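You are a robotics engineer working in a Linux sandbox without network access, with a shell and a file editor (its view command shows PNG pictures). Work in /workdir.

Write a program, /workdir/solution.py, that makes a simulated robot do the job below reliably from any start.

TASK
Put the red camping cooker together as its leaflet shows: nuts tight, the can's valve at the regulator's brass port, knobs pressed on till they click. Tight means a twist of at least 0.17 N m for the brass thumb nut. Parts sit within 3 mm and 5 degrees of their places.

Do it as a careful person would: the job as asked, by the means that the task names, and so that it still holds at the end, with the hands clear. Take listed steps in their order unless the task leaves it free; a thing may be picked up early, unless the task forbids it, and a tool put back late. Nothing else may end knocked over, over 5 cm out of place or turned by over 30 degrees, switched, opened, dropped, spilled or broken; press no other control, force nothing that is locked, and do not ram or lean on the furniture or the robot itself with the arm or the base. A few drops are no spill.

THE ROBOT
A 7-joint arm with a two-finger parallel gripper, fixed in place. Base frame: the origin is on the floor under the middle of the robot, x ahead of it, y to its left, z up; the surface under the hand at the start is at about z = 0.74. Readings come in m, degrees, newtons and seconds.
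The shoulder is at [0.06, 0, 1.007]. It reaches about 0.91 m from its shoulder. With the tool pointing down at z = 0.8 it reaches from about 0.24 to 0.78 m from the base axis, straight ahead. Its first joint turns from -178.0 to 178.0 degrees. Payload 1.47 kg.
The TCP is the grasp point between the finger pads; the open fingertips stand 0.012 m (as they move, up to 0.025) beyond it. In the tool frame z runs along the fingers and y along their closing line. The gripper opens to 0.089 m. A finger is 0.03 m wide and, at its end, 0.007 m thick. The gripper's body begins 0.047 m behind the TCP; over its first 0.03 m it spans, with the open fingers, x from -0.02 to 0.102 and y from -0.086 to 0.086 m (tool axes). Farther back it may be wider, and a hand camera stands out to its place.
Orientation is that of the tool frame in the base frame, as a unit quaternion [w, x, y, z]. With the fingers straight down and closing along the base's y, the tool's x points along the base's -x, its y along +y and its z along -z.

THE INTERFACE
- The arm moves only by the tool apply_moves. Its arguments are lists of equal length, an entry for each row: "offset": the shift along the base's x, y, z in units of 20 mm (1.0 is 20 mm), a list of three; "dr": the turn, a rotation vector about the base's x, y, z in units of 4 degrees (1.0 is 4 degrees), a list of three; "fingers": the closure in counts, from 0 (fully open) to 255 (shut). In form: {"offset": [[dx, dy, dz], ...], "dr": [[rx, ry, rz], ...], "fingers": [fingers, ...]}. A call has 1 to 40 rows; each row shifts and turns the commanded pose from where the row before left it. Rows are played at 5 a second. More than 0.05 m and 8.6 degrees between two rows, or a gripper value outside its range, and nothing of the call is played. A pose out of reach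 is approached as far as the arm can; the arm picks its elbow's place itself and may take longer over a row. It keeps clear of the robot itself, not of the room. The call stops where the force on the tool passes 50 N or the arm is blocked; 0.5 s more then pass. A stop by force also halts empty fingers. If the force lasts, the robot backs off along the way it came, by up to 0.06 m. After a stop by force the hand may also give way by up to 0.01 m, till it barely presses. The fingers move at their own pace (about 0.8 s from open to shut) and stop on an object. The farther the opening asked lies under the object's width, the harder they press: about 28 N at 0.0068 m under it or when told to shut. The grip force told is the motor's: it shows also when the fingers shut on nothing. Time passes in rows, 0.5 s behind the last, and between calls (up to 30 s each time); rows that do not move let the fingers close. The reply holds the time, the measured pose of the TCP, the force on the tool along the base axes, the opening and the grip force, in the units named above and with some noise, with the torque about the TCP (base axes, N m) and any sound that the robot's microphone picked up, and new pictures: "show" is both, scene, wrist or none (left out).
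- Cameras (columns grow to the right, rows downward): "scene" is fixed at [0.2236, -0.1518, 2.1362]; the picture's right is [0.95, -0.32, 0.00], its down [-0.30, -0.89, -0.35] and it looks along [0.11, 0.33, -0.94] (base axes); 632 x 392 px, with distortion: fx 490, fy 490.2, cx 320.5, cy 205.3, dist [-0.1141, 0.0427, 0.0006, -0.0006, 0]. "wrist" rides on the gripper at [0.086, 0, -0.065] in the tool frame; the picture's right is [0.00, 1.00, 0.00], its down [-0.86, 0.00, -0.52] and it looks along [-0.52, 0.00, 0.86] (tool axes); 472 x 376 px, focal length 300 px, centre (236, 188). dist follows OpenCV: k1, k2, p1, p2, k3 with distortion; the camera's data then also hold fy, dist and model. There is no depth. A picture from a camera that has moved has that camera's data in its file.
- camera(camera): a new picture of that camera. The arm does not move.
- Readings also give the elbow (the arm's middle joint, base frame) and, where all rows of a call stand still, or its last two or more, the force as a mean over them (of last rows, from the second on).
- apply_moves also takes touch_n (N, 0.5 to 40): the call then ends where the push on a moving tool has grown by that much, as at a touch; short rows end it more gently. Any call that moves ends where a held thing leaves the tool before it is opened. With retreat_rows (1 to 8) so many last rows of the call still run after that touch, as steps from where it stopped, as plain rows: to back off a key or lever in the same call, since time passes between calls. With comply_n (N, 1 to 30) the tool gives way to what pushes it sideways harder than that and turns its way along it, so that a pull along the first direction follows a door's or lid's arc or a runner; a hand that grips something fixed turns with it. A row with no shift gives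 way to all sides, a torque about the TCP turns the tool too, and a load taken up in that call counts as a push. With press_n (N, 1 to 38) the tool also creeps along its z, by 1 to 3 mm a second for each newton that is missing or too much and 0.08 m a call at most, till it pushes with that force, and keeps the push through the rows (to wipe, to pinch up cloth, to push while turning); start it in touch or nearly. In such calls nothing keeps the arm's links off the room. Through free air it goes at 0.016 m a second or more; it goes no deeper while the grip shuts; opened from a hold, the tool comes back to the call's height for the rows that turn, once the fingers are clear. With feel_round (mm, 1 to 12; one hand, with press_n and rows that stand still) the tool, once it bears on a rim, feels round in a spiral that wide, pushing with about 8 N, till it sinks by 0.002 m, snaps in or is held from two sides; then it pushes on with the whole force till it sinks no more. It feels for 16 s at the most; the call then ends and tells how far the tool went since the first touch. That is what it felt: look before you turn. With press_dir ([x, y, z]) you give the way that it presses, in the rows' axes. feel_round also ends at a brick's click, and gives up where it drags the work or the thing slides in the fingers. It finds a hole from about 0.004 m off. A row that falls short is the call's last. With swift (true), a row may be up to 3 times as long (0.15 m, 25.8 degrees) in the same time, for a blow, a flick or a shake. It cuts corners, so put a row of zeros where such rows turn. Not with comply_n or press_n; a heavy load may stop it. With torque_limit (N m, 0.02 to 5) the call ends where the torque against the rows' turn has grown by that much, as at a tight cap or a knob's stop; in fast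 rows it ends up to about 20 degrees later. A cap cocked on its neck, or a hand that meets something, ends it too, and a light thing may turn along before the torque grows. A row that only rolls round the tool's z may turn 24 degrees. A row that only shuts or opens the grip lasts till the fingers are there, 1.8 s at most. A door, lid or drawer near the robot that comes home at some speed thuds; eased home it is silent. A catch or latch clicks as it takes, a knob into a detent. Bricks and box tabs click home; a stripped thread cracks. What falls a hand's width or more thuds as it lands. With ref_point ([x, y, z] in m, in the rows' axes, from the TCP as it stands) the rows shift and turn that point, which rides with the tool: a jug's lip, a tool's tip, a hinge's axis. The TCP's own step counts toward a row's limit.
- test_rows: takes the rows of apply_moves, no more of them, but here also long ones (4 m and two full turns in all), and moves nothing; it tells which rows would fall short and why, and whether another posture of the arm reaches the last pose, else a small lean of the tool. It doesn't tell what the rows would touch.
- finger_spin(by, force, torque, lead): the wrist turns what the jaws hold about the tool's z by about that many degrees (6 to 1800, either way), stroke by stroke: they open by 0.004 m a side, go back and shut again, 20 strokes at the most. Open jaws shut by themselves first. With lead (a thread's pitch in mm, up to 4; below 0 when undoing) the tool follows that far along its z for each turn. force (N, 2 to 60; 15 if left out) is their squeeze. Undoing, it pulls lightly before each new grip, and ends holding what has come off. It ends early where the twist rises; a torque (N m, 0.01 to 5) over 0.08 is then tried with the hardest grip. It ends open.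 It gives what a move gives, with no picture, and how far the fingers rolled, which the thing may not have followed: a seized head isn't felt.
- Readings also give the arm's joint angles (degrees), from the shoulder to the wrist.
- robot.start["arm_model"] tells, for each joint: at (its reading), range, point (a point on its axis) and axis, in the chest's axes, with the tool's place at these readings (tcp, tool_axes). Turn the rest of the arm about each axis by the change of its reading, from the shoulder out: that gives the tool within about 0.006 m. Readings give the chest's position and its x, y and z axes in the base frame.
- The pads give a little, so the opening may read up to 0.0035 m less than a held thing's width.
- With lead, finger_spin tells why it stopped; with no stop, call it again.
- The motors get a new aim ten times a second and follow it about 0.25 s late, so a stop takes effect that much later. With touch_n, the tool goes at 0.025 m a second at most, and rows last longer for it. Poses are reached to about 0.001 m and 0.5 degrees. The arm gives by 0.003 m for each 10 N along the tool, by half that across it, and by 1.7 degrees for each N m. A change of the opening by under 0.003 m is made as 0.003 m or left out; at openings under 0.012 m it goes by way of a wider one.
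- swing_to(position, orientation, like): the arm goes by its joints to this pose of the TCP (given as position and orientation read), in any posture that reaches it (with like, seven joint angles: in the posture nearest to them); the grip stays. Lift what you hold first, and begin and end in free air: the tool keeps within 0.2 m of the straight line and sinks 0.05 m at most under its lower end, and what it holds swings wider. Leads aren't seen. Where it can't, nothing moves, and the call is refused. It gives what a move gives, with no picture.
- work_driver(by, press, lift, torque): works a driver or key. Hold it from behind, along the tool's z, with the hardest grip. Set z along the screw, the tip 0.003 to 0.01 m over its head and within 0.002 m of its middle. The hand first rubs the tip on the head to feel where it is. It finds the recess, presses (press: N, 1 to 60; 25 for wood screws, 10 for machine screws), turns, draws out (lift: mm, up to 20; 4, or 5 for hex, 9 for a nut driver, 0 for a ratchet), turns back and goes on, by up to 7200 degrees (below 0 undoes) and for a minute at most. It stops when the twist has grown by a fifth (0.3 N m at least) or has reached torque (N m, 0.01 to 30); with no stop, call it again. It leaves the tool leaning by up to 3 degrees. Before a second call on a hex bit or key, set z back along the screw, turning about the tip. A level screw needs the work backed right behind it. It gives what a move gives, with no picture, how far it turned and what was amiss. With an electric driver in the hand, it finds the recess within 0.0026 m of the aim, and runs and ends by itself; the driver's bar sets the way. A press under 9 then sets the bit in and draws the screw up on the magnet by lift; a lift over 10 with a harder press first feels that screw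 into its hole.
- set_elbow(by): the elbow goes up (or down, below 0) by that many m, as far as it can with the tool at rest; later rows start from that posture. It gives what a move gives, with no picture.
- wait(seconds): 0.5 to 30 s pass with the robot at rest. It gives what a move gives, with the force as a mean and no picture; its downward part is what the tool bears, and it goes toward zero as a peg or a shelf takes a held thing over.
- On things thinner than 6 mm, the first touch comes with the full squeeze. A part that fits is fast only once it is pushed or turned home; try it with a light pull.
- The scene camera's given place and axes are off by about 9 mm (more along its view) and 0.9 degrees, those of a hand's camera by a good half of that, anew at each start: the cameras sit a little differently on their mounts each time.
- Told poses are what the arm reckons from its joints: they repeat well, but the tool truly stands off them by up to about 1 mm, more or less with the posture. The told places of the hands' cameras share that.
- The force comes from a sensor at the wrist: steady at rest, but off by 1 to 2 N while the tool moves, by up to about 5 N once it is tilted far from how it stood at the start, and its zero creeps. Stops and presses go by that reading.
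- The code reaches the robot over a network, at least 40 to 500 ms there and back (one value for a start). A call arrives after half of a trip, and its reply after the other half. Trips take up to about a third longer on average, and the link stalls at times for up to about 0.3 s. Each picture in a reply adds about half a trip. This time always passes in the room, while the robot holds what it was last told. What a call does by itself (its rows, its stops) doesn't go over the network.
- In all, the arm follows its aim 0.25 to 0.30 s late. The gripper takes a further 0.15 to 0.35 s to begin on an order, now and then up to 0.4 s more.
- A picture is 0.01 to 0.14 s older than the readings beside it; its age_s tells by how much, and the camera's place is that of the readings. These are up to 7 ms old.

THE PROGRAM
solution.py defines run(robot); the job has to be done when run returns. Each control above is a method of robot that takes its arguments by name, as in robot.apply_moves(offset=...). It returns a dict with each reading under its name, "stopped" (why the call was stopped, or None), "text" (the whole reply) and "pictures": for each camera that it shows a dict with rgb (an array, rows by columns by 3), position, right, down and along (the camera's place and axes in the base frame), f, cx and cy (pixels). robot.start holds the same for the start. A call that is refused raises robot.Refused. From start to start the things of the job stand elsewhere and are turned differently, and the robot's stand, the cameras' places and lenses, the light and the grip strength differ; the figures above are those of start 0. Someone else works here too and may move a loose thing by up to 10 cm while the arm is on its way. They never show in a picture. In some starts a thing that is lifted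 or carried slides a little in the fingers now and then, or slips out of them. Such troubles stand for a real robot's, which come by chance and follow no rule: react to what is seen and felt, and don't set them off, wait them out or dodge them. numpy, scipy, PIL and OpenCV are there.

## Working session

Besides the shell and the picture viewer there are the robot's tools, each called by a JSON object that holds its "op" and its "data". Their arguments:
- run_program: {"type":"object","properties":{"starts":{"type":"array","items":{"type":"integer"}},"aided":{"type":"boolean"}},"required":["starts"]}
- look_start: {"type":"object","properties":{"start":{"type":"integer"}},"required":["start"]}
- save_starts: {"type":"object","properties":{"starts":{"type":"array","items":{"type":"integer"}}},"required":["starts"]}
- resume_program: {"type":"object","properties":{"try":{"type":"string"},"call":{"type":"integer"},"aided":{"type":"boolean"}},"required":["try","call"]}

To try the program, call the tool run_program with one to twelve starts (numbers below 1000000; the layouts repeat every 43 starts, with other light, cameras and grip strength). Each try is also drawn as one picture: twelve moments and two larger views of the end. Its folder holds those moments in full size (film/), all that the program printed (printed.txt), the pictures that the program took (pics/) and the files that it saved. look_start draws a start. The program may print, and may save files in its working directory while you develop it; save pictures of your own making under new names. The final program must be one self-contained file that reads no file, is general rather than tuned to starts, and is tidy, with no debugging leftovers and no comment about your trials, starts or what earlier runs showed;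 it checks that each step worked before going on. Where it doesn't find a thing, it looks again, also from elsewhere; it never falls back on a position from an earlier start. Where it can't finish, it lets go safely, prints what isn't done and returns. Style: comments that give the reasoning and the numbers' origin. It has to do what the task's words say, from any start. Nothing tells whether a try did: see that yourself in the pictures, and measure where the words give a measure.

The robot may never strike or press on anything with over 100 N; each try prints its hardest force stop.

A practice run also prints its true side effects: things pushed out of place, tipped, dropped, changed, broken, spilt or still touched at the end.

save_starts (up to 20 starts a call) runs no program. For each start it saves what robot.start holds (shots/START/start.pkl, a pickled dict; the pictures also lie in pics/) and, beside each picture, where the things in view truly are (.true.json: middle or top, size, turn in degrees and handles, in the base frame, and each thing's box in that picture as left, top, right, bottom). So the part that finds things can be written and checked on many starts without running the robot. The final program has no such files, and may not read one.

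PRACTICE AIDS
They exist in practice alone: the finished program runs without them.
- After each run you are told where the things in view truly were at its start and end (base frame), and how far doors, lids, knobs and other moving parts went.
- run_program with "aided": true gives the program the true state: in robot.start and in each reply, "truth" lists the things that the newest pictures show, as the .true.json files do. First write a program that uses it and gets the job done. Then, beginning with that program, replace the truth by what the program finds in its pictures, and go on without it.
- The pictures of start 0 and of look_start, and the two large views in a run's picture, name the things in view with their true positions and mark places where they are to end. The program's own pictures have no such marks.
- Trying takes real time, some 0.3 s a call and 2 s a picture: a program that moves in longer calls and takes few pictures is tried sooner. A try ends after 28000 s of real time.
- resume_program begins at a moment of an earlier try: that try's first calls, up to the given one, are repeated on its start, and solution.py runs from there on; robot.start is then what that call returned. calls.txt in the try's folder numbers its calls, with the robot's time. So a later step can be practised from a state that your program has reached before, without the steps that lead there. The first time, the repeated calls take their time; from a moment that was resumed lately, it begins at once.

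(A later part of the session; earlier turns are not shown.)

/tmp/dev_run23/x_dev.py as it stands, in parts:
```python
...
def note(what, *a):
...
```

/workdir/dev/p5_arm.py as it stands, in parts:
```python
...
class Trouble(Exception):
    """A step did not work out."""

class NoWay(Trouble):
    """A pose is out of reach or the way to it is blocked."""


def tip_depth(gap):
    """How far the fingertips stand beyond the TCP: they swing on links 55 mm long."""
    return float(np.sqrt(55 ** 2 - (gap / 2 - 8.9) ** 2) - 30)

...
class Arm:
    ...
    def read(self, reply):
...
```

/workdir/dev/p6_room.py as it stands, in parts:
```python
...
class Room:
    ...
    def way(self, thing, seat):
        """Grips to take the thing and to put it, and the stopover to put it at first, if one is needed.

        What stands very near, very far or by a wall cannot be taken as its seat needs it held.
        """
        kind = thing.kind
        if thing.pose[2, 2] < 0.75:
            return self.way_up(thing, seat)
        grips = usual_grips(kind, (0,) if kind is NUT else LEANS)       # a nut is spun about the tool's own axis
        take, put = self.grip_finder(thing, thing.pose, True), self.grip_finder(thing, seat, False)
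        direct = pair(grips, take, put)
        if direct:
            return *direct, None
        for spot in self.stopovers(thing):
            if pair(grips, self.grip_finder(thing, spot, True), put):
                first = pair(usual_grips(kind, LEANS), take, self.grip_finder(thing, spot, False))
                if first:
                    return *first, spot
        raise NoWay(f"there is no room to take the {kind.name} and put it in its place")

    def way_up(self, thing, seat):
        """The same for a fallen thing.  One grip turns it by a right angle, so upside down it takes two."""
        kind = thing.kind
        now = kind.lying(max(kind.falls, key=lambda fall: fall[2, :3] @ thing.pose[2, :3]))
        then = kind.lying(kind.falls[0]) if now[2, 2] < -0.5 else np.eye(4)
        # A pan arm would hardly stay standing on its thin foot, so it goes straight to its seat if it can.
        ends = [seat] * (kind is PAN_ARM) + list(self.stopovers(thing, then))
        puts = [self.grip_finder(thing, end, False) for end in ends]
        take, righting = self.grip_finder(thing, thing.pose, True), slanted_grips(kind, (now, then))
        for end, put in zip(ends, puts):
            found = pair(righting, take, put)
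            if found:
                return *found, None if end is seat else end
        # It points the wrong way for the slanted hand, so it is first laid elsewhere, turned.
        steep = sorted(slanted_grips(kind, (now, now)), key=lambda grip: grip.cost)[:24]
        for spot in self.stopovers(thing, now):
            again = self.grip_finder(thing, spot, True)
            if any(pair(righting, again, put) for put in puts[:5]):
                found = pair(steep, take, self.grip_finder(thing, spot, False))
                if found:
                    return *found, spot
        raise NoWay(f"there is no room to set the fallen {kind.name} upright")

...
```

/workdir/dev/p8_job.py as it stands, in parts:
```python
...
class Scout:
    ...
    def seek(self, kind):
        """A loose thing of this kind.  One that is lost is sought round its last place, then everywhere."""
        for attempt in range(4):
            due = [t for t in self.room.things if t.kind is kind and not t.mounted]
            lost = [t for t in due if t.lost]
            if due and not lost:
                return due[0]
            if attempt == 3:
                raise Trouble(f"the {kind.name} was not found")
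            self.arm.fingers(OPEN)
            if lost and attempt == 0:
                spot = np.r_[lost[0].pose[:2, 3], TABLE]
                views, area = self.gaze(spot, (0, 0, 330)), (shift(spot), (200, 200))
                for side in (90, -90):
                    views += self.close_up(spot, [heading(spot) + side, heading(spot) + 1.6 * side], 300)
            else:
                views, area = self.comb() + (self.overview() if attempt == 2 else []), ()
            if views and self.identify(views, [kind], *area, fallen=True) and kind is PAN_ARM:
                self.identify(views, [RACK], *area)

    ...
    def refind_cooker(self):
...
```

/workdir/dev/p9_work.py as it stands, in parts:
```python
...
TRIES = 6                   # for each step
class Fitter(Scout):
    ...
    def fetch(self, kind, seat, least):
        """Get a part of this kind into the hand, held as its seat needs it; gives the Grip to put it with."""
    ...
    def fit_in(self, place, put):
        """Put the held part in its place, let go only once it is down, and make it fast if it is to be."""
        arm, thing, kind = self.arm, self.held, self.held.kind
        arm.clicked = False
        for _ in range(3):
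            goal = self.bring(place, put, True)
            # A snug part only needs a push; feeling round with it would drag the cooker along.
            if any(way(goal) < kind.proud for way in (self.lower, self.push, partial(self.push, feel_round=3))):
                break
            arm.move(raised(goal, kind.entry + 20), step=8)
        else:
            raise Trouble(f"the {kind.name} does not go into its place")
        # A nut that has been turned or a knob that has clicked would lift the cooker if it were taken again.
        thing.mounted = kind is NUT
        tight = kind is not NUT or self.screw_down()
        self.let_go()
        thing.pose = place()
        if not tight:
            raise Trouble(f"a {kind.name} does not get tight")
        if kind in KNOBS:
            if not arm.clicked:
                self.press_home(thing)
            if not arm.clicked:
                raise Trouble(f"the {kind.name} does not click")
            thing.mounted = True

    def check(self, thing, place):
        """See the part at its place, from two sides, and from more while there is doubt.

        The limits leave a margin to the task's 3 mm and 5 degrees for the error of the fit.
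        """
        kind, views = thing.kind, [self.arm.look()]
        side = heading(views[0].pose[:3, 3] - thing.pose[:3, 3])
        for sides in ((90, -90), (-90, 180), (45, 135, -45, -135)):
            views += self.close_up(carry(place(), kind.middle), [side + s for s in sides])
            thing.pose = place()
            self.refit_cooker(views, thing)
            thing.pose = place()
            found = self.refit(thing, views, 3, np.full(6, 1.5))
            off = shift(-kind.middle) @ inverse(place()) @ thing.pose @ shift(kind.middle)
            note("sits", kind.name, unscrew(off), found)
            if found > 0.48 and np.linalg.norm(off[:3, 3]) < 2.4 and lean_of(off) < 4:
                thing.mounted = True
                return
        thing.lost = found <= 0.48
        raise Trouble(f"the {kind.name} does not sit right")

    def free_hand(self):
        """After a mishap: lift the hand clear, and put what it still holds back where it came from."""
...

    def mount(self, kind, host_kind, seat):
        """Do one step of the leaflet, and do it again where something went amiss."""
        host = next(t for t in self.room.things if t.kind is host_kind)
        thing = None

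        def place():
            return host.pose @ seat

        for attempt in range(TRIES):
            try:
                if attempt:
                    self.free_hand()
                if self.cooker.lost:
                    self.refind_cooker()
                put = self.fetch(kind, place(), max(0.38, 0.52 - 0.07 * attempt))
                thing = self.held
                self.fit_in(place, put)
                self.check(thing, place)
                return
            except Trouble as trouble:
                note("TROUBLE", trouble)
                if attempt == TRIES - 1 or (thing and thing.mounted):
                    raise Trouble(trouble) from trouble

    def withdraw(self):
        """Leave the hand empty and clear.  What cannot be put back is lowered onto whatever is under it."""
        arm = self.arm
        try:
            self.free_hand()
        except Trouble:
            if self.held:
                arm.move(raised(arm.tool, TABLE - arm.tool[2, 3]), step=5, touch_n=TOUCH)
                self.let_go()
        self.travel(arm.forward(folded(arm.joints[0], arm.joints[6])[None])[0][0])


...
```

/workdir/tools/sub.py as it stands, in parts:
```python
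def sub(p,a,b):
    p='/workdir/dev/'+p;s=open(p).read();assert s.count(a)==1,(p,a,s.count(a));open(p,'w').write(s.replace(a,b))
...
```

```bash
cd /workdir && cat dev/p3_parts.py dev/x_dev.py dev/x_drop2.py build.sh
```

```text
# ---------------------------------------------------------------- the things
# Each frame lies in the middle of the thing's underside, z up.  The cooker's x runs to the
# right and its y to the rear as seen from the knobs.

TABLE = 740.0                           # as the task states it
TABLE_X, TABLE_Y = 450.0, 350.0         # half its width and depth
DECK = 76.0                             # top of the cooker's body
JET = (-45.0, 17.0)
STUD_TOP, STUD_X = 89.0, 73.0           # the studs stand either side of the jet
STEM_TOP, STEM_Y = 86.0, -96.0
STEM_X = {"orange spark button": -100.0, "blue lock knob": 20.0, "black gas knob": 100.0}
BAY_X, BAY_Y, BAY_FLOOR = 99.5, 21.0, 9.0
POCKET_Y, POCKET_FLOOR = -51.0, 12.0
PLATE = 3.0                             # thickness of the drip plate
SOCKET_R, SOCKET_TOP = 80.0, 17.0
DIAGONALS = (45, 135, 225, 315)
PORT_Y, PORT_Z = 17.0, 34.0             # the face of the regulator's brass port
CAN_R, CAN_HALF = 25.2, 68.5
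ALONG_Y = turn("x", -90)                # lays a drum's axis along y


def cooker_shape():
    s = Shape(3.0)
    s.block(-145, 145, -118, 118, 4, DECK, edges="top")
    s.block(-101, 11, -39, 73, BAY_FLOOR, DECK, sign=-1, edges="top")
    # The bay's outer walls are so thin that their inner edges would be confused with the outer.
    s.block(57, 142, -74, 115, BAY_FLOOR, DECK, sign=-1, edges="")
    s.line((57, -74, DECK), (57, 115, DECK))
    s.line((57, -74, DECK), (142, -74, DECK))
    s.spacing = 1.5
    s.drum(18, BAY_FLOOR, 30, shift(*JET, 0), edges="top")
    s.drum(7.8, 30, 48, shift(*JET, 0), edges="side")
    for x in (-STUD_X, STUD_X):
        s.drum(2.9, DECK, STUD_TOP, shift(JET[0] + x, JET[1], 0), edges="side")
    for x in STEM_X.values():
        s.drum(2.9, DECK, STEM_TOP, shift(x, STEM_Y, 0), edges="side")
    for x, y in itertools.product((-27.5, 27.5), (15, 80)):     # the tips of the can's cradles
        s.block(-3.5, 3.5, -5, 5, BAY_FLOOR, 34.5, shift(BAY_X + x, y, 0), edges="top")
    return s


def burner_shape():
    s = Shape()
    s.drum(16, 0, 41.5, edges="foot side")
    s.drum(27, 41.5, 54.3)
    s.drum(20.5, 47.3, 54.3, sign=-1, edges="foot")
    s.circle(21.6, 54.3)
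    s.drum(8.3, 0, 47.3, sign=-1)
    return s


def stud_holes_shape():
    s = Shape(1.0)
    for x in (-STUD_X, STUD_X):
        s.drum(4.1, 0, PLATE, shift(x, 0, 0), sign=-1, edges="top")
    return s


def plate_shape():
    s = Shape(2.5)
    s.block(-88, 88, -88, 88, 0, PLATE, edges="top")
    s.drum(42, PLATE, 15.2, edges="top foot")
    s.drum(39, 0, 15.2, sign=-1, edges="top")
    s.include(stud_holes_shape(), np.eye(4))
    for angle in DIAGONALS:
        s.block(SOCKET_R - 16.5, SOCKET_R + 16.5, -6.4, 6.4, PLATE, SOCKET_TOP, turn("z", angle))
    return s


def nut_shape():
    s = Shape(1.2)
    s.drum(7.6, 0, 9.3, edges="foot side")
    s.drum(12.2, 9.3, 22)
    s.drum(3, 0, 22, sign=-1)
    return s


def flame_ring_shape():
    s = Shape()
    s.drum(19.5, 0, 7.2, edges="")
    s.drum(26, 7.2, 19.2)
    s.drum(12, 0, 19.2, sign=-1, edges="foot")
    s.circle(13, 19.2)
    return s


def burner_top_shape():
    s = Shape()
    s.drum(11.5, 0, 7, edges="")
    s.drum(28, 7, 15)
    return s


def guard_shape():
    s = Shape(3.0)
    s.drum(46, 0, 28)
    s.drum(43, 0, 28, sign=-1)
    return s


def pan_arm_shape():
    """The frame is under the foot; the nose points along -x."""
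    s = Shape(1.2)
    s.block(-12, 12, -2, 2, 0, 40, edges="")
    s.block(-43, 8, -2, 2, 37, 44, edges="")
    s.block(-27, -12, -2, 2, 33.5, 37, edges="")
    profile = [(-12, 0), (12, 0), (12, 40), (8, 44), (-43, 44), (-43, 37), (-12, 30)]
    for y in (-2, 2):
        s.loop([(x, y, z) for x, z in profile])
    for x, z in profile[:-1]:
        s.line((x, -2, z), (x, 2, z))
    return s


def regulator_shape():
    s = Shape(1.5)
    s.block(-18, 18, -13, 13, 0, 54)
    s.drum(11, 13, PORT_Y, shift(0, 0, PORT_Z) @ ALONG_Y, edges="top side")
    s.loop([(-9, -8, 54), (9, -8, 54), (0, 9.5, 54)])           # the arrow points to the port
    return s


def can_shape():
    """The can lies along y with its valve at -y, as it does in the cooker."""
    s = Shape(2.5)
    axis = shift(0, 0, CAN_R) @ ALONG_Y
    s.drum(CAN_R, -41.5, 64.4, axis)
    for y in (-18, 54):                                         # borders of the label
        s.circle(CAN_R, y, axis)
    s.drum(14, -61.5, -41.5, axis, edges="foot")
    s.drum(3.5, -CAN_HALF, -61.5, axis, edges="")
    return s


def cover_shape():
    s = Shape(3.0)
    s.block(-41, 41, -93, 93, 0, 8, edges="")                   # the lip that enters the bay
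    s.block(-45, 45, -97, 97, 8, 10.2, edges="top")
    s.spacing = 1.5
    s.block(-6, 6, -29, 29, 10.2, 26)
    return s


def knob_shape(r, height):
    s = Shape(1.2)
    s.drum(r, 0, height - 2)                                    # the top 2 mm are bevelled
    s.drum(r - 2, height - 2, height, edges="")
    return s


def leaflet_shape():
    """An A3 board that leans back by 30 degrees; the frame is under the middle of its foot."""
    s = Shape(6.0)
    s.block(-210, 210, 0, 297, -4, 0, shift(0, 0, 9) @ turn("x", 60), edges="top")
    return s


def table_shape():
    """The frame's x runs to the right and its y away from the robot."""
    s = Shape(12.0)
    s.rectangle(-TABLE_X, TABLE_X, -TABLE_Y, TABLE_Y, 0)
    return s


def board_shape(half_x, y0, y1, height):
    s = Shape(3.0)
    s.block(-half_x, half_x, y0, y1, 0, height, edges="top")
    return s


ROUND = [turn("z", a) for a in range(0, 360, 15)]
HALF_TURN = [np.eye(4), turn("z", 180)]
ROLLED = [shift(0, 0, CAN_R) @ turn("y", a) @ shift(0, 0, -CAN_R) for a in (0, 12, -12, 24, -24, 36, -36)]


SIDE, OVER = turn("y", 90), turn("y", 180)


@dataclass(frozen=True)
class Hold:
    width: float                # the opening while the thing is held
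    tips: tuple                 # the point between the fingertips
    jaws: tuple = (0,)          # headings of the tool's x at which the jaws fit it


@dataclass(eq=False)
class Kind:
    name: str
    shape: Shape
    colour: str = "any"
    holds: list = field(default_factory=list)                   # the best first
    alike: list = field(default_factory=lambda: [np.eye(4)])    # turns that leave it the same
    entry: float = 0.0          # how far it slides into its place
    proud: float = 2.5          # if it stops this near its place, it is in and may be let go
    stand: float = 0.0          # height of its underside over the table while it waits
    falls: list = field(default_factory=list)                   # turns in which it can lie after a fall
    pinches: list = field(default_factory=list)                 # holds for then, by the middle of the contact

    @property
    def middle(self):
        return (self.shape.points.min(0) + self.shape.points.max(0)) / 2

    def ground(self, pose):
        return carry(pose, self.shape.skin)[:, 2].min()

    def lying(self, fall):
        """Its pose when it lies so turned, with its middle over the origin."""
        return shift(*-carry(fall, self.middle)[:2], -self.ground(fall)) @ fall

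    def is_round(self, pose):
        return self.alike is ROUND and lean_of(pose) < 30


def round_part(name, shape, colour, width, tips, pinch, entry, proud=2.5, falls=(SIDE, OVER)):
    return Kind(name, shape, colour, [Hold(width, (0, 0, tips))], ROUND, entry, proud,
                falls=list(falls), pinches=[Hold(width, (0, 0, pinch), (0, 180))])


COOKER = Kind("red camping cooker", cooker_shape(), "red")
# On its side the burner lies on the rims of its foot and its flange.
BURNER = round_part("burner body", burner_shape(), "grey", 54, 36, 48, 20, 5, (turn("y", 75), OVER))
DRIP_PLATE = Kind("steel drip plate", plate_shape(), "grey", [Hold(84, (0, 0, 4.5), tuple(range(0, 180, 15)))],
                  HALF_TURN, 13, 4)
NUT = round_part("brass thumb nut", nut_shape(), "brass", 24.4, 8, 15, 10, 7.5)
FLAME_RING = round_part("brass flame ring", flame_ring_shape(), "brass", 52, 8.5, 13, 7)
BURNER_TOP = round_part("black burner top", burner_top_shape(), "black", 56, 4, 11, 7)
# The guard is wider than the jaws open, so it is taken by its wall; the flat inner finger
# bridges the wall's curve by 2.7 mm.
GUARD = Kind("wind guard ring", guard_shape(), "grey", [Hold(5.7, (0, 43.1, 17), (0, 180))], ROUND, 12, 5)
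# A pan arm falls flat or onto its nose.  Flat, it is pinched across its foot, between socket and nose.
PAN_ARM = Kind("black pan arm", pan_arm_shape(), "black", [Hold(4, (-5, 0, 22), (0, 180))], entry=14, proud=9, stand=12,
               falls=[turn("x", 90), turn("x", -90), turn("y", -50)],
               pinches=[Hold(4, (-2, 0, 30), (0, 180)), Hold(24, (0, 0, 25), (90, 270))])
REGULATOR = Kind("gas regulator", regulator_shape(), "grey",
                 [Hold(36, (0, 0, 34), (90, 270)), Hold(30, (0, 2, 25), (0, 180))], entry=6,
                 falls=[turn("x", 90), turn("x", -90), SIDE, turn("y", -90)],
                 pinches=[Hold(36, (0, 0, 32), (90, 270)), Hold(30, (0, 2, 32), (0, 180))])
CAN = Kind("slim butane can", can_shape(), "orange",
           [Hold(2 * CAN_R, (0, y, CAN_R - 4), (90, 270)) for y in (16, 28)], ROLLED, 12, 5, stand=6)
COVER = Kind("red bay cover", cover_shape(), "red", [Hold(13.5, (0, 0, 12.5), (90, 270))], HALF_TURN, 8)
ORANGE = round_part("orange spark button", knob_shape(11, 17), "orange", 22, 5, 11, 10, 5, [SIDE])
BLUE = round_part("blue lock knob", knob_shape(13.2, 24), "blue", 26.4, 6, 14, 10, 5, [SIDE])
BLACK = round_part("black gas knob", knob_shape(16.7, 20), "black", 33.4, 6, 11, 10, 5, [SIDE])
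KNOBS = (ORANGE, BLUE, BLACK)
LEAFLET = Kind("leaflet", leaflet_shape())
TABLE_TOP = Kind("table", table_shape())
RACK = Kind("pan arm holder", board_shape(35.5, -85, 85, 12), "wood")
SLOTS = [shift(15.5, y, PAN_ARM.stand) for y in (-63, -21, 21, 63)]     # the pan arms in their holder
CAN_REST = Kind("can rest", board_shape(35, -48, 64, 14), "wood")

# The leaflet's steps: what goes where, in the frame of the thing that takes it.  As it is drawn there,
# the can's valve ends 3 mm before the regulator's port and at its height.
STEPS = [(BURNER, COOKER, shift(*JET, 30)),
         (DRIP_PLATE, COOKER, shift(*JET, DECK)),
         *[(NUT, COOKER, shift(JET[0] + x, JET[1], DECK + PLATE)) for x in (-STUD_X, STUD_X)],
         (FLAME_RING, COOKER, shift(*JET, 77.3)),
         (BURNER_TOP, COOKER, shift(*JET, 89.5)),
         (GUARD, DRIP_PLATE, shift(0, 0, PLATE)),
         *[(PAN_ARM, DRIP_PLATE, turn("z", a) @ shift(SOCKET_R, 0, PLATE)) for a in DIAGONALS],
         (REGULATOR, COOKER, shift(BAY_X, POCKET_Y, POCKET_FLOOR)),
         (CAN, COOKER, shift(BAY_X, POCKET_Y + PORT_Y + 3 + CAN_HALF, POCKET_FLOOR + PORT_Z - CAN_R)),
         (COVER, COOKER, shift(BAY_X, BAY_Y, DECK - 8)),
         *[(knob, COOKER, shift(STEM_X[knob.name], STEM_Y, DECK)) for knob in KNOBS]]


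@dataclass(eq=False)
class Thing:
    kind: Kind
    pose: np.ndarray
    mounted: bool = False
    lost: bool = False          # it is no longer known to be at its pose
    tried: list = field(default_factory=list)       # poses of the hand on it so far; a retry prefers others


# ---- development only
import pickle, time
np.set_printoptions(precision=1, suppress=True, linewidth=200)
LOG, JOB, TRUTH = [], [], [[]]
def say(*a):
    with open('notes.txt', 'a') as f: print(*a, file=f)
KINDS = {k.name: k for k in (COOKER, BURNER, DRIP_PLATE, NUT, FLAME_RING, BURNER_TOP, GUARD, PAN_ARM, REGULATOR, CAN, COVER, ORANGE, BLUE, BLACK, LEAFLET, RACK, CAN_REST)}
MID = {COOKER: (0, 0, 44.5), BURNER: (0, 0, 27.1), DRIP_PLATE: (0, 0, 8.5), NUT: (0, 0, 11), FLAME_RING: (0, 0, 9.6), BURNER_TOP: (0, 0, 8.5), GUARD: (0, 0, 14), PAN_ARM: (-15.5, 0, 22),
       REGULATOR: (0, 2, 27), CAN: (0, 0, CAN_R), COVER: (0, 0, 13), ORANGE: (0, 0, 8.5), BLUE: (0, 0, 12), BLACK: (0, 0, 10)}
def vs_truth(kind, pose):
    c = [t for t in TRUTH[0] if t['name'] == kind.name]
    if not c or kind not in MID: return ''
    m = carry(pose, MID[kind]); t = min(c, key=lambda t: np.linalg.norm(1000 * np.array(t['centre']) - m))
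    return f"T{1000 * np.array(t['centre']) - m} tilt{t.get('tilt')}/{lean_of(pose):.0f}" + ('' if kind.alike is ROUND else f" yaw{wrap(t['yaw'] - heading(pose[:3, 0]), 180):.0f}")
def note(what, *a):
    if what == "job":
        JOB.append(a[0]); robot = a[0].robot; cam = robot.camera
        def camera(**k):
            r = cam(**k); TRUTH[0] = r.get('truth') or []; return r
        try: robot.camera = camera
        except Exception as e: say('no spy', e)
        return
    if what == "heard" and not a[0]: return
    if what == "arm in hand":
        f, v = a
        if f.held.kind is not PAN_ARM: return
        what, a = "held", (f.held, v.tool @ f.grip, 0, [v], ())
    if what == "grip":
        f = a[0]; v = f.arm.look(); what, a = "held", (f.held, v.tool @ f.grip, 0, [v], ())
    if what == "DROPPED":
        f, th = a; v = f.arm.look(); LOG.append(dict(what='drop', name=th.kind.name, before=th.pose, pose=th.pose, found=0, rgb=v.image.clip(0, 255).astype('u1'), cam=v.pose, tool=v.tool, gap=v.gap, truth=TRUTH[0], things=[]))
        a = (th.kind.name, th.pose[:3, 3], vs_truth(th.kind, th.pose)); save_log()
    t = f"t={JOB[0].arm.reply['t']:.0f}" if JOB else ''
    if what == "end": say(t, 'cpu', time.process_time()); save_log()
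    elif what == "found": say(f"  found {a[0].name} {a[1][:3, 3]} m={a[2]:.2f}", vs_truth(a[0], a[1]))
    elif what in ("refit", "held"):
        thing, pose, found, views, blockers = a[:5]
        d = np.r_[pose[:3, 3] - thing.pose[:3, 3], unscrew(pose @ inverse(thing.pose))[3:]]
        say(f"  [{len(LOG)}] {t} {what} {thing.kind.name} d={d} f={found:.2f} gap={JOB[0].arm.gap:.1f}", vs_truth(thing.kind, pose), *(f'{x:.2f}' if np.isscalar(x) else x for x in a[5:]))
        v = views[-1]
        LOG.append(dict(what=what, name=thing.kind.name, before=thing.pose.copy(), pose=pose.copy(), found=found, rgb=v.image.clip(0, 255).astype('u1'), cam=v.pose, tool=v.tool, gap=v.gap, truth=TRUTH[0],
                        things=[(t.kind.name, t.pose.copy()) for t in JOB[0].room.things if t is not thing]))
    else:
        say(" ", t, what, *(f'{x:.2f}' if isinstance(x, float) else x for x in a))
def save_log():
    pickle.dump(LOG, open("log.pkl", "wb"))
_fetch = Fitter.fetch
DROPS = [BURNER, NUT, PAN_ARM, PAN_ARM, PAN_ARM, REGULATOR, ORANGE, BLACK]
STEPS = [s for i, s in enumerate(STEPS) if i in (0, 1, 2, 7, 8, 9, 11, 14, 16)]
DONE = []
def fetch(self, kind, seat, least):
    put = _fetch(self, kind, seat, least); thing, arm = self.held, self.arm
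    if kind in DROPS and thing not in DONE and not any(np.linalg.norm(seat[:3, 3] - s) < 10 for s in DONE if isinstance(s, np.ndarray)):
        DONE.append(seat[:3, 3]); DROPS.remove(kind); rng = np.random.default_rng(int(self.cooker.pose[0, 3]) + len(DONE))
        spot = next(self.room.stopovers(thing)); a = rng.uniform(0, 6.28); d = np.array([np.cos(a), np.sin(a), 0]) * 0.35
        self.travel(shift(np.r_[spot[:2, 3] - arm.tool[:2, 3], 25]) @ arm.tool)
        c = round(255 * (1 - arm.opening / OPEN)); o = round(255 * (1 - loose(self.pick.width) / OPEN))
        tip = [[0, 0, 0]] * 5 if kind is PAN_ARM else [(arm.tool[:3, 1] * 1.6).tolist()] * 4 + [[0, 0, 0]]
        arm.read(self.robot.apply_moves(offset=[[0, 0, 0.1]] * 5, dr=tip if kind is not BURNER else [[0, 0, 0]] * 5, fingers=[c] * 5))
        arm.read(self.robot.apply_moves(offset=[d.tolist()] * 5, dr=[[0, 0, 0]] * 5, fingers=[c] + [o] * 4))
        raise Trouble("TEST DROP")
    return put
Fitter.fetch = fetch
def vs_truth(kind, pose):
    c = [t for t in TRUTH[0] if t['name'] == kind.name]
    if not c or kind not in MID: return ''
    m = carry(pose, MID[kind]); t = min(c, key=lambda t: np.linalg.norm(1000 * np.array(t['centre']) - m))
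    return f"T{1000 * np.array(t['centre']) - m} tilt{t.get('tilt')}/{np.degrees(np.arccos(np.clip(pose[2, 2], -1, 1))):.0f}"
#!/bin/bash
# ./build.sh: dev build with notes;  ./build.sh final: without them;  other args: extra dev files
cd /workdir
if [ "$1" = final ]; then cat dev/p?_*.py | grep -vE '^\s*note\(' > solution.py; else cat dev/p?_*.py dev/x_dev.py "$@" > solution.py; fi
```

```bash
cd /workdir && cat > /tmp/e1.py <<'EOF'
exec(open('tools/sub.py').read())
sub('dev/p5_arm.py', '''class NoWay(Trouble):
    """A pose is out of reach or the way to it is blocked."""
''', '''class NoWay(Trouble):
    """A pose is out of reach or the way to it is blocked."""


class Stuck(Trouble):
    """A step did not work out, and doing it again would not help."""
''')
sub('dev/p8_job.py', '''                raise Trouble(f"the {kind.name} was not found")''', '''                raise Stuck(f"the {kind.name} was not found")''')
sub('dev/p6_room.py', '''        raise NoWay(f"there is no room to take the''', '''        raise Stuck(f"there is no room to take the''')
sub('dev/p6_room.py', '''        raise NoWay(f"there is no room to set the fallen''', '''        raise Stuck(f"there is no room to set the fallen''')
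sub('dev/p9_work.py', '''            raise Trouble(f"a {kind.name} does not get tight")''', '''            raise Stuck(f"a {kind.name} does not get tight")''')
sub('dev/p9_work.py', '''        raise Trouble(f"the {kind.name} does not sit right")''', '''        raise (Stuck if thing.mounted else Trouble)(f"the {kind.name} does not sit right")''')
between_src = open('dev/p9_work.py').read()
a = between_src.index('    def mount(self'); b = between_src.index('    def withdraw(self')
new = '''    def mount(self, kind, host_kind, seat):
        """Do one step of the leaflet, and do it again where something went amiss."""
        host = next(t for t in self.room.things if t.kind is host_kind)

        def place():
            return host.pose @ seat

        for attempt in range(TRIES):
            try:
                if attempt:
                    self.free_hand()
                if self.cooker.lost:
                    self.refind_cooker()
                put = self.fetch(kind, place(), max(0.38, 0.52 - 0.07 * attempt))
                thing = self.held
                self.fit_in(place, put)
                return self.check(thing, place)
            except Trouble as trouble:
                note("TROUBLE", trouble)
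                if isinstance(trouble, Stuck) or attempt == TRIES - 1:
                    raise

'''
open('dev/p9_work.py','w').write(between_src[:a] + new + between_src[b:])
EOF
python3 /tmp/e1.py && cat tools/sum.sh tools/sits.py tools/ev.py && cat dev/p4_vision.py
```

```text
Traceback (most recent call last):
  File "/tmp/e1.py", line 2, in <module>
    sub('dev/p5_arm.py', '''class NoWay(Trouble):
    ~~~^^^^^^^^^^^^^^^^^^^^^^^^^^^^^^^^^^^^^^^^^^
  File "<string>", line 2, in sub
FileNotFoundError: [Errno 2] No such file or directory: '/workdir/dev/dev/p5_arm.py'
```

```bash
cd /workdir && cat tools/sub.py; sed -i "s#sub('dev/#sub('#" /tmp/e1.py && python3 /tmp/e1.py && cat tools/sum.sh tools/sits.py tools/ev.py && cat dev/p4_vision.py
```

```text
def sub(p,a,b):
    p='/workdir/dev/'+p;s=open(p).read();assert s.count(a)==1,(p,a,s.count(a));open(p,'w').write(s.replace(a,b))
def between(p,a,b,new):
    "replace from a up to (not including) b"
    p='/workdir/dev/'+p;s=open(p).read();assert s.count(a)==1,(p,a,s.count(a));i=s.index(a);j=s.index(b,i+1) if b else len(s);open(p,'w').write(s[:i]+new+s[j:])
#!/bin/bash
# sum.sh RUN: unusual events per start
for d in /workdir/runs/$(printf %03d $1)_start*; do echo "== ${d##*_} $(tail -1 $d/notes.txt) minfound $(grep ' sits ' $d/notes.txt | awk '{print $NF}' | sort | head -1)"; grep -E "TROUBLE|SEATED|early|DROPPED|SHIFTED" $d/notes.txt | sed -E 's/ +/ /g; s/-0\. /0. /g; s/; the commanded pose is now the measured one//; s/stopped in row [0-9]+: //' | cut -c1-${2:-130} | head -${3:-8}; done
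import sys,glob,re,numpy as np,collections
D=collections.defaultdict(list); L=collections.defaultdict(list)
for r in sys.argv[1:]:
  for f in sorted(glob.glob(f'/workdir/runs/{int(r):03d}_start*/notes.txt')):
    ev=[]
    for l in open(f):
        m=re.search(r't=\d+ (lowered|pushed|felt) \[(.*?)\]',l)
        if m: ev.append((m[1][0],float(m[2].split()[2])))
        m=re.search(r'sits (.*?) \[(.*?)\] ([\d.]+)',l)
        if m:
            v=np.array(m[2].split(),float); D[m[1]].append((np.linalg.norm(v[:3]),np.hypot(v[3],v[4]),float(m[3]),v[2])); L[m[1]].append(''.join(e[0] for e in ev)); ev=[]
for k,v in D.items():
    v=np.array(v); print(f'{k:20s} n={len(v)} off med {np.median(v[:,0]):.1f} max {v[:,0].max():.1f} z {v[:,3].mean():.1f} lean max {v[:,1].max():.1f} found min {v[:,2].min():.2f} med {np.median(v[:,2]):.2f}', dict(collections.Counter(L[k])))
"""true offsets of the parts from their seats, from the last aided sighting"""
import sys,glob,pickle,numpy as np,collections
exec(open('/workdir/tools/dv.py').read())
exec(open('/workdir/dev/x_dev.py').read())
W={COOKER:np.eye(4)}; SEATS=collections.defaultdict(list)
for k,h,s in STEPS: W[k]=W[h]@s; SEATS[k.name].append(W[k])
ALL=collections.defaultdict(list)
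for r in sys.argv[1:]:
  for f in sorted(glob.glob(f'/workdir/runs/{int(r):03d}_start*/log.pkl')):
    log=pickle.load(open(f,'rb')); last={}
    for e in log:
        ck=[t for t in e['truth'] if t['name']==COOKER.name]
        if not ck: continue
        C=upright(*(1000*np.array(ck[0]['centre'][:2])),TABLE,ck[0]['yaw'])
        for t in e['truth']:
            if t['name'] not in SEATS: continue
            k=KINDS[t['name']]; p=carry(inverse(C),1000*np.array(t['centre']))
            d=[p-carry(s,MID[k]) for s in SEATS[k.name]]; i=int(np.argmin([np.linalg.norm(x) for x in d]))
            if np.linalg.norm(d[i])<12:
                s=SEATS[k.name][i]
                last[k.name,i]=(s[:3,:3].T@d[i],t.get('tilt') or 0,wrap(t['yaw']-ck[0]['yaw']-heading(s[:3,0]),180) if k.alike is not ROUND else 0)
    out=[]
    for (n,i),(d,tilt,yaw) in last.items():
        if n==CAN.name: tilt=90-tilt
        ALL[n].append(np.r_[d,tilt,yaw])
        if np.linalg.norm(d)>2.2 or abs(tilt)>3 or abs(yaw)>3: out.append(f'{n}{i} {d} tilt{tilt} yaw{yaw:.0f}')
    print(f.split('/')[-2],len(last),'; '.join(out))
for n,v in ALL.items():
    v=np.array(v); print(f'{n:20s}',len(v),'mean',v.mean(0),'sd',v.std(0),'max',np.abs(v).max(0))


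# ---------------------------------------------------------------- seeing

# Middle and half width of the hue, least and most saturation, and most value of each colour.
COLOURS = {"red": (0, 14, 0.5, 1, 9), "orange": (22, 11, 0.55, 1, 9), "brass": (45, 15, 0.35, 1, 9),
           "wood": (36, 14, 0.2, 0.8, 9), "blue": (220, 25, 0.4, 1, 9), "black": (0, 180, 0, 0.6, 0.4),
           "grey": (0, 180, 0, 0.3, 9), "any": (0, 180, 0, 9, 9)}


def sample(image, uv):
    uv = uv.astype(np.float32)
    return cv2.remap(image, uv[..., 0], uv[..., 1], cv2.INTER_LINEAR)


def edge_field(image, floor=None):
    """Per pixel (cos, sin) of twice the edge normal's angle: length 1 on an edge, 0 off it.

    Doubling the angle makes light-on-dark and dark-on-light the same, which matters because
    the metal parts are now darker, now brighter than the table.  Also gives the floor, the
    squared contrast that counts as half an edge.
    """
    gx, gy = cv2.Sobel(image, -1, 1, 0, scale=1 / 8), cv2.Sobel(image, -1, 0, 1, scale=1 / 8)
    xx, yy, xy = (gx * gx).sum(2), (gy * gy).sum(2), (gx * gy).sum(2)
    floor = floor or 12.0 + 6.0 * float(np.median(xx + yy))     # well above the picture's grain
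    return np.dstack([xx - yy, 2 * xy]) / (xx + yy + floor)[..., None], floor


def camera_pose(picture):
    pose = shift(1000 * np.array(picture["position"]))
    axes = np.array([picture["right"], picture["down"], picture["along"]]).T
    pose[:3, :3] = Rotation.from_matrix(axes).as_matrix()
    return pose


class View:
    """A pinhole picture, the pose of its camera, and the fingers that stand in it."""

    def __init__(self, picture, pose, tool=None, gap=None):
        rgb = picture["rgb"]
        self.f, self.centre = picture["f"], np.array([picture["cx"], picture["cy"]])
        if "dist" in picture:
            lens = np.array([[self.f, 0, picture["cx"]], [0, picture["fy"], picture["cy"]], [0, 0, 1]])
            plain = lens.copy()
            plain[1, 1] = self.f
            rgb = cv2.undistort(rgb, lens, np.asarray(picture["dist"], float), None, plain)
        self.image = cv2.GaussianBlur(rgb.astype(np.float32), (0, 0), 0.7)
        self.field, self.floor = edge_field(self.image)
        self.pose, self.tool, self.gap = pose, tool, gap

    @cached_property
    def hsv(self):
        """Hue, saturation and value, balanced so that the brightest pale surface is white."""
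        pixels = self.image[::4, ::4].reshape(-1, 3)
        darkest = pixels.min(1)
        low, high = np.percentile(darkest, (75, 95))
        white = np.median(pixels[(darkest >= low) & (darkest <= high)], axis=0)
        return cv2.cvtColor(self.image / white, cv2.COLOR_RGB2HSV)

    def painted(self, colour):
        hue, saturation, value = self.hsv.transpose(2, 0, 1)
        middle, width, least, most, brightest = COLOURS[colour]
        return ((np.abs(wrap(hue - middle)) <= width) & (saturation >= least) & (saturation <= most)
                & (value <= brightest))

    def on_level(self, uv, z):
        """Where the rays of these pixels meet the height z."""
        rays = np.c_[(uv - self.centre) / self.f, np.ones(len(uv))] @ self.pose[:3, :3].T
        return self.pose[:3, 3] + rays * (z - self.pose[2, 3]) / np.minimum(rays[:, 2:], -1e-3)

    def project(self, points):
        p = carry(inverse(self.pose), points)
        return self.centre + self.f * p[..., :2] / np.maximum(p[..., 2:], 1.0)

    def shows(self, points, blockers=()):
        """Which points lie in the picture, hidden neither by the fingers nor by the blockers."""
        uv = self.project(points)
        seen = ((uv > 3) & (uv < np.array(self.image.shape[1::-1]) - 4)).all(1)
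        fingers = [] if self.tool is None else [(finger_shape(round(self.gap)), self.tool)]
        for shape, pose in list(blockers) + fingers:
            back = inverse(pose)
            seen[seen] = ~shape.hides(carry(back, points[seen]), carry(back, self.pose[:3, 3]))
        return seen

    def edges(self, shape, pose, blockers=()):
        """The shape's edges that this view should show, in the shape's frame."""
        points, tangents = shape.edges(carry(inverse(pose), self.pose[:3, 3]))
        seen = self.shows(carry(pose, points), blockers)
        return points[seen], tangents[seen]

    def normals(self, points, tangents):
        """Pixels of edge points (base frame) and the edges' unit normals in the picture."""
        uv = self.project(points)
        along = self.project(points + 0.2 * tangents) - uv
        along /= np.linalg.norm(along, axis=-1, keepdims=True) + 1e-9
        return uv, along[..., ::-1] * (-1, 1)

    def match(self, points, tangents, pose, reach):
        """Look up to reach pixels to either side of each edge point for the picture's own edge.

        Gives its offset, its weight, the point in camera axes, and how the predicted offset
        grows as that point moves.
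        """
        world = carry(pose, points)
        uv, normal = self.normals(world, tangents @ pose[:3, :3].T)
        steps = span(reach + 1, 0.5)
        profile = sample(self.image, uv[:, None] + normal[:, None] * steps[:, None])
        slope = np.linalg.norm(profile[:, 2:] - profile[:, :-2], axis=2)
        before, peak, after, steps = slope[:, :-2], slope[:, 1:-1], slope[:, 2:], steps[2:-2]
        merit = np.sqrt(peak) * ((peak >= before) & (peak > after)) * np.exp(-(steps / reach) ** 2)
        best = np.arange(len(uv)), merit.argmax(1)
        bend = np.minimum(before[best] - 2 * peak[best] + after[best], -1e-6)
        offset = steps[best[1]] + np.clip(0.25 * (before[best] - after[best]) / bend, -0.25, 0.25)
        weight = (merit[best] > 0) * peak[best] ** 2 / (peak[best] ** 2 + 60)
        p = carry(inverse(self.pose), world)
        gain = np.c_[normal, -(normal * p[:, :2]).sum(1) / p[:, 2]] * self.f / p[:, 2:]
        return offset, weight, p, gain


def sweep(views, shape, poses, blockers=()):
    """Mean agreement (-1 to 1) of the pictures' edges with the shape at each of the poses.

    The poses lie close together, so the edges in sight are those of the middle one.
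    """
    poses = np.asarray(poses)
    total, count = np.zeros(len(poses)), 8      # so that a few edges that agree by chance count little
    for view in views:
        points, tangents = view.edges(shape, poses[len(poses) // 2], blockers)
        skip = len(points) // 250 + 1
        points, tangents = points[::skip], tangents[::skip]
        if len(points) == 0:
            continue
        for start in range(0, len(poses), 1000):
            some = poses[start:start + 1000]
            turns = some[:, :3, :3].transpose(0, 2, 1)
            uv, n = view.normals(points @ turns + some[:, None, :3, 3], tangents @ turns)
            seen = sample(view.field, uv)
            agree = seen[..., 0] * (n[..., 0] ** 2 - n[..., 1] ** 2) + seen[..., 1] * 2 * n[..., 0] * n[..., 1]
            total[start:start + 1000] += agree.sum(1)
        count += len(points)
    return total / count


def best_of(views, shape, poses, blockers=()):
    """The middle one of the poses, unless another agrees clearly better with the views."""
    scores = sweep(views, shape, poses, blockers)
    scores[len(poses) // 2] += 0.1
    return poses[scores.argmax()]


def nearby(pose, reach, step, yaws=(0,)):
    """Poses on a level grid round the given one, which comes in the middle of the list."""
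    return np.array([shift(x, y, 0) @ shift(pose[:3, 3]) @ turn("z", a) @ shift(-pose[:3, 3]) @ pose
                     for a in yaws for x in span(reach, step) for y in span(reach, step)])


def twist_rows(points, gain):
    """Rows of a Jacobian for a small shift (mm) and turn (degrees) of the points' frame."""
    return np.c_[gain, np.radians(np.cross(points, gain))]


def fit(views, shape, pose, spread, blockers=(), frame=None, reaches=(3, 2, 1.5, 1.5)):
    """Move the pose until the shape's edges lie on those in the views (robust Gauss-Newton).

    spread is how far it may be off in each of the six freedoms of frame, which by default has
    the base's axes and lies at the thing.  Also gives the share of its edges that were found.
    """
    frame = shift(pose[:3, 3]) if frame is None else frame
    stiffness = np.diag(1 / np.maximum(spread, 1e-4) ** 2)
    edges = [(view, *view.edges(shape, pose, blockers)) for view in views]
    edges = [e for e in edges if len(e[1])]
    change, fitted, found = np.zeros(6), pose, [0.0]
    for reach in reaches if edges else ():
        normal, pull, found = stiffness.copy(), -stiffness @ change, []
        for view, points, tangents in edges:
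            offset, weight, _, gain = view.match(points, tangents, fitted, reach)
            found.extend((weight > 0.25) & (np.abs(offset) < 0.9))
            weight = weight / (1 + (3 * offset / reach) ** 2)
            rows = twist_rows(carry(inverse(frame) @ fitted, points), gain @ view.pose[:3, :3].T @ frame[:3, :3])
            normal += rows.T @ (rows * weight[:, None])
            pull += rows.T @ (weight * offset)
        change = change + np.linalg.solve(normal, pull)
        fitted = frame @ screw(change) @ inverse(frame) @ pose
    return fitted, float(np.mean(found))


def level(xy, yaw=0.0, z=0.0):
    """The spread of a thing that stands flat."""
    return np.array([xy, xy, z, 0, 0, yaw])


def sharpen(views, kind, pose, reach, blockers=()):
    """From a pose within reach mm to the fitted one; also gives how well the edges agree there."""
    spins = not kind.is_round(pose)
    while reach > 1:
        step = max(1.0, reach / 4)
        poses = nearby(pose, reach, step, np.degrees(span(reach, step) / kind.shape.radius) if spins else (0,))
        pose, reach = poses[sweep(views, kind.shape, poses, blockers).argmax()], step
    pose, _ = fit(views, kind.shape, pose, level(2, 2 * spins), blockers)
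    return pose, float(sweep(views, kind.shape, [pose], blockers)[0])


def calibrate(views, mount, pose):
    """Fit the hand camera's mount and the cooker's pose together to views from several sides.

    Turning the hand turns the mount's error with it while the cooker stays, which tells the two
    apart.  The first rounds go by where each view alone sees the cooker, up to 25 mm off; the
    others by the edges themselves.  Also gives the share of the edges that were found.
    """
    sighted = []
    for view in views:
        poses = nearby(pose, 26, 2, (-1.5, 0, 1.5))
        own = poses[sweep([view], COOKER.shape, poses).argmax()]
        own, _ = fit([view], COOKER.shape, own, np.array([3, 3, 8, 1, 1, 1]), reaches=(8, 6, 5, 4, 3, 2, 1.5))
        sighted.append(inverse(view.pose) @ own)
    # The spreads are the stated error of the mount, and those of a cooker flat on the table.
    stiffness = np.diag(1 / np.array([6, 6, 6, 0.7, 0.7, 0.7, 20, 20, 3, 1e-4, 1e-4, 5]) ** 2)
    change, start = np.zeros(12), (mount, pose)
    for stage, reach in enumerate((40, 15, 6, 4, 3, 2, 1.5, 1.5)):
        normal, pull, found = stiffness.copy(), -stiffness @ change, []
        for view, own in zip(views, sighted):
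            points, tangents = view.edges(COOKER.shape, pose)
            if len(points):
                offset, weight, p, gain = view.match(points, tangents, pose, reach)
                if stage < 3:
                    offset, weight = (gain * (carry(own, points) - p)).sum(1), np.ones(len(p))
                found.extend((weight > 0.25) & (np.abs(offset) < 0.9))
                weight = weight / (1 + (3 * offset / reach) ** 2)
                rows = np.c_[-twist_rows(p, gain), twist_rows(points, gain @ view.pose[:3, :3].T @ pose[:3, :3])]
                normal += rows.T @ (rows * weight[:, None])
                pull += rows.T @ (weight * offset)
        change += np.linalg.solve(normal, pull)
        mount, pose = start[0] @ screw(change[:6]), start[1] @ screw(change[6:])
        for view in views:
            view.pose = view.tool @ mount
    return mount, pose, float(np.mean(found))
```

```bash
cd /workdir && cat > /tmp/e2.py <<'EOF'
exec(open('tools/sub.py').read())
sub('p9_work.py', '''            raise Stuck(f"a {kind.name} does not get tight")''', '''            raise Trouble(f"a {kind.name} does not get tight")''')
sub('p9_work.py', '''        raise (Stuck if thing.mounted else Trouble)(f"the {kind.name} does not sit right")''', '''        raise Trouble(f"the {kind.name} does not sit right")''')
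sub('p9_work.py', '''        host = next(t for t in self.room.things if t.kind is host_kind)

''', '''        host, thing = next(t for t in self.room.things if t.kind is host_kind), None

''')
sub('p9_work.py', '''                return self.check(thing, place)
''', '''                self.check(thing, place)
                return
''')
sub('p9_work.py', '''if isinstance(trouble, Stuck) or attempt == TRIES - 1:''', '''if isinstance(trouble, Stuck) or (thing and thing.mounted) or attempt == TRIES - 1:''')
EOF
python3 /tmp/e2.py && ./build.sh && python3 -c "import ast;ast.parse(open('solution.py').read())" && ls runs | sed 's/.*start//' | sort -n | uniq | tr '\n' ' '
```

```text
1 2 3 4 5 6 7 8 9 10 11 12 13 14 15 16 18 20 22 27 31 35 39 41 45 46 50 54 58 
```

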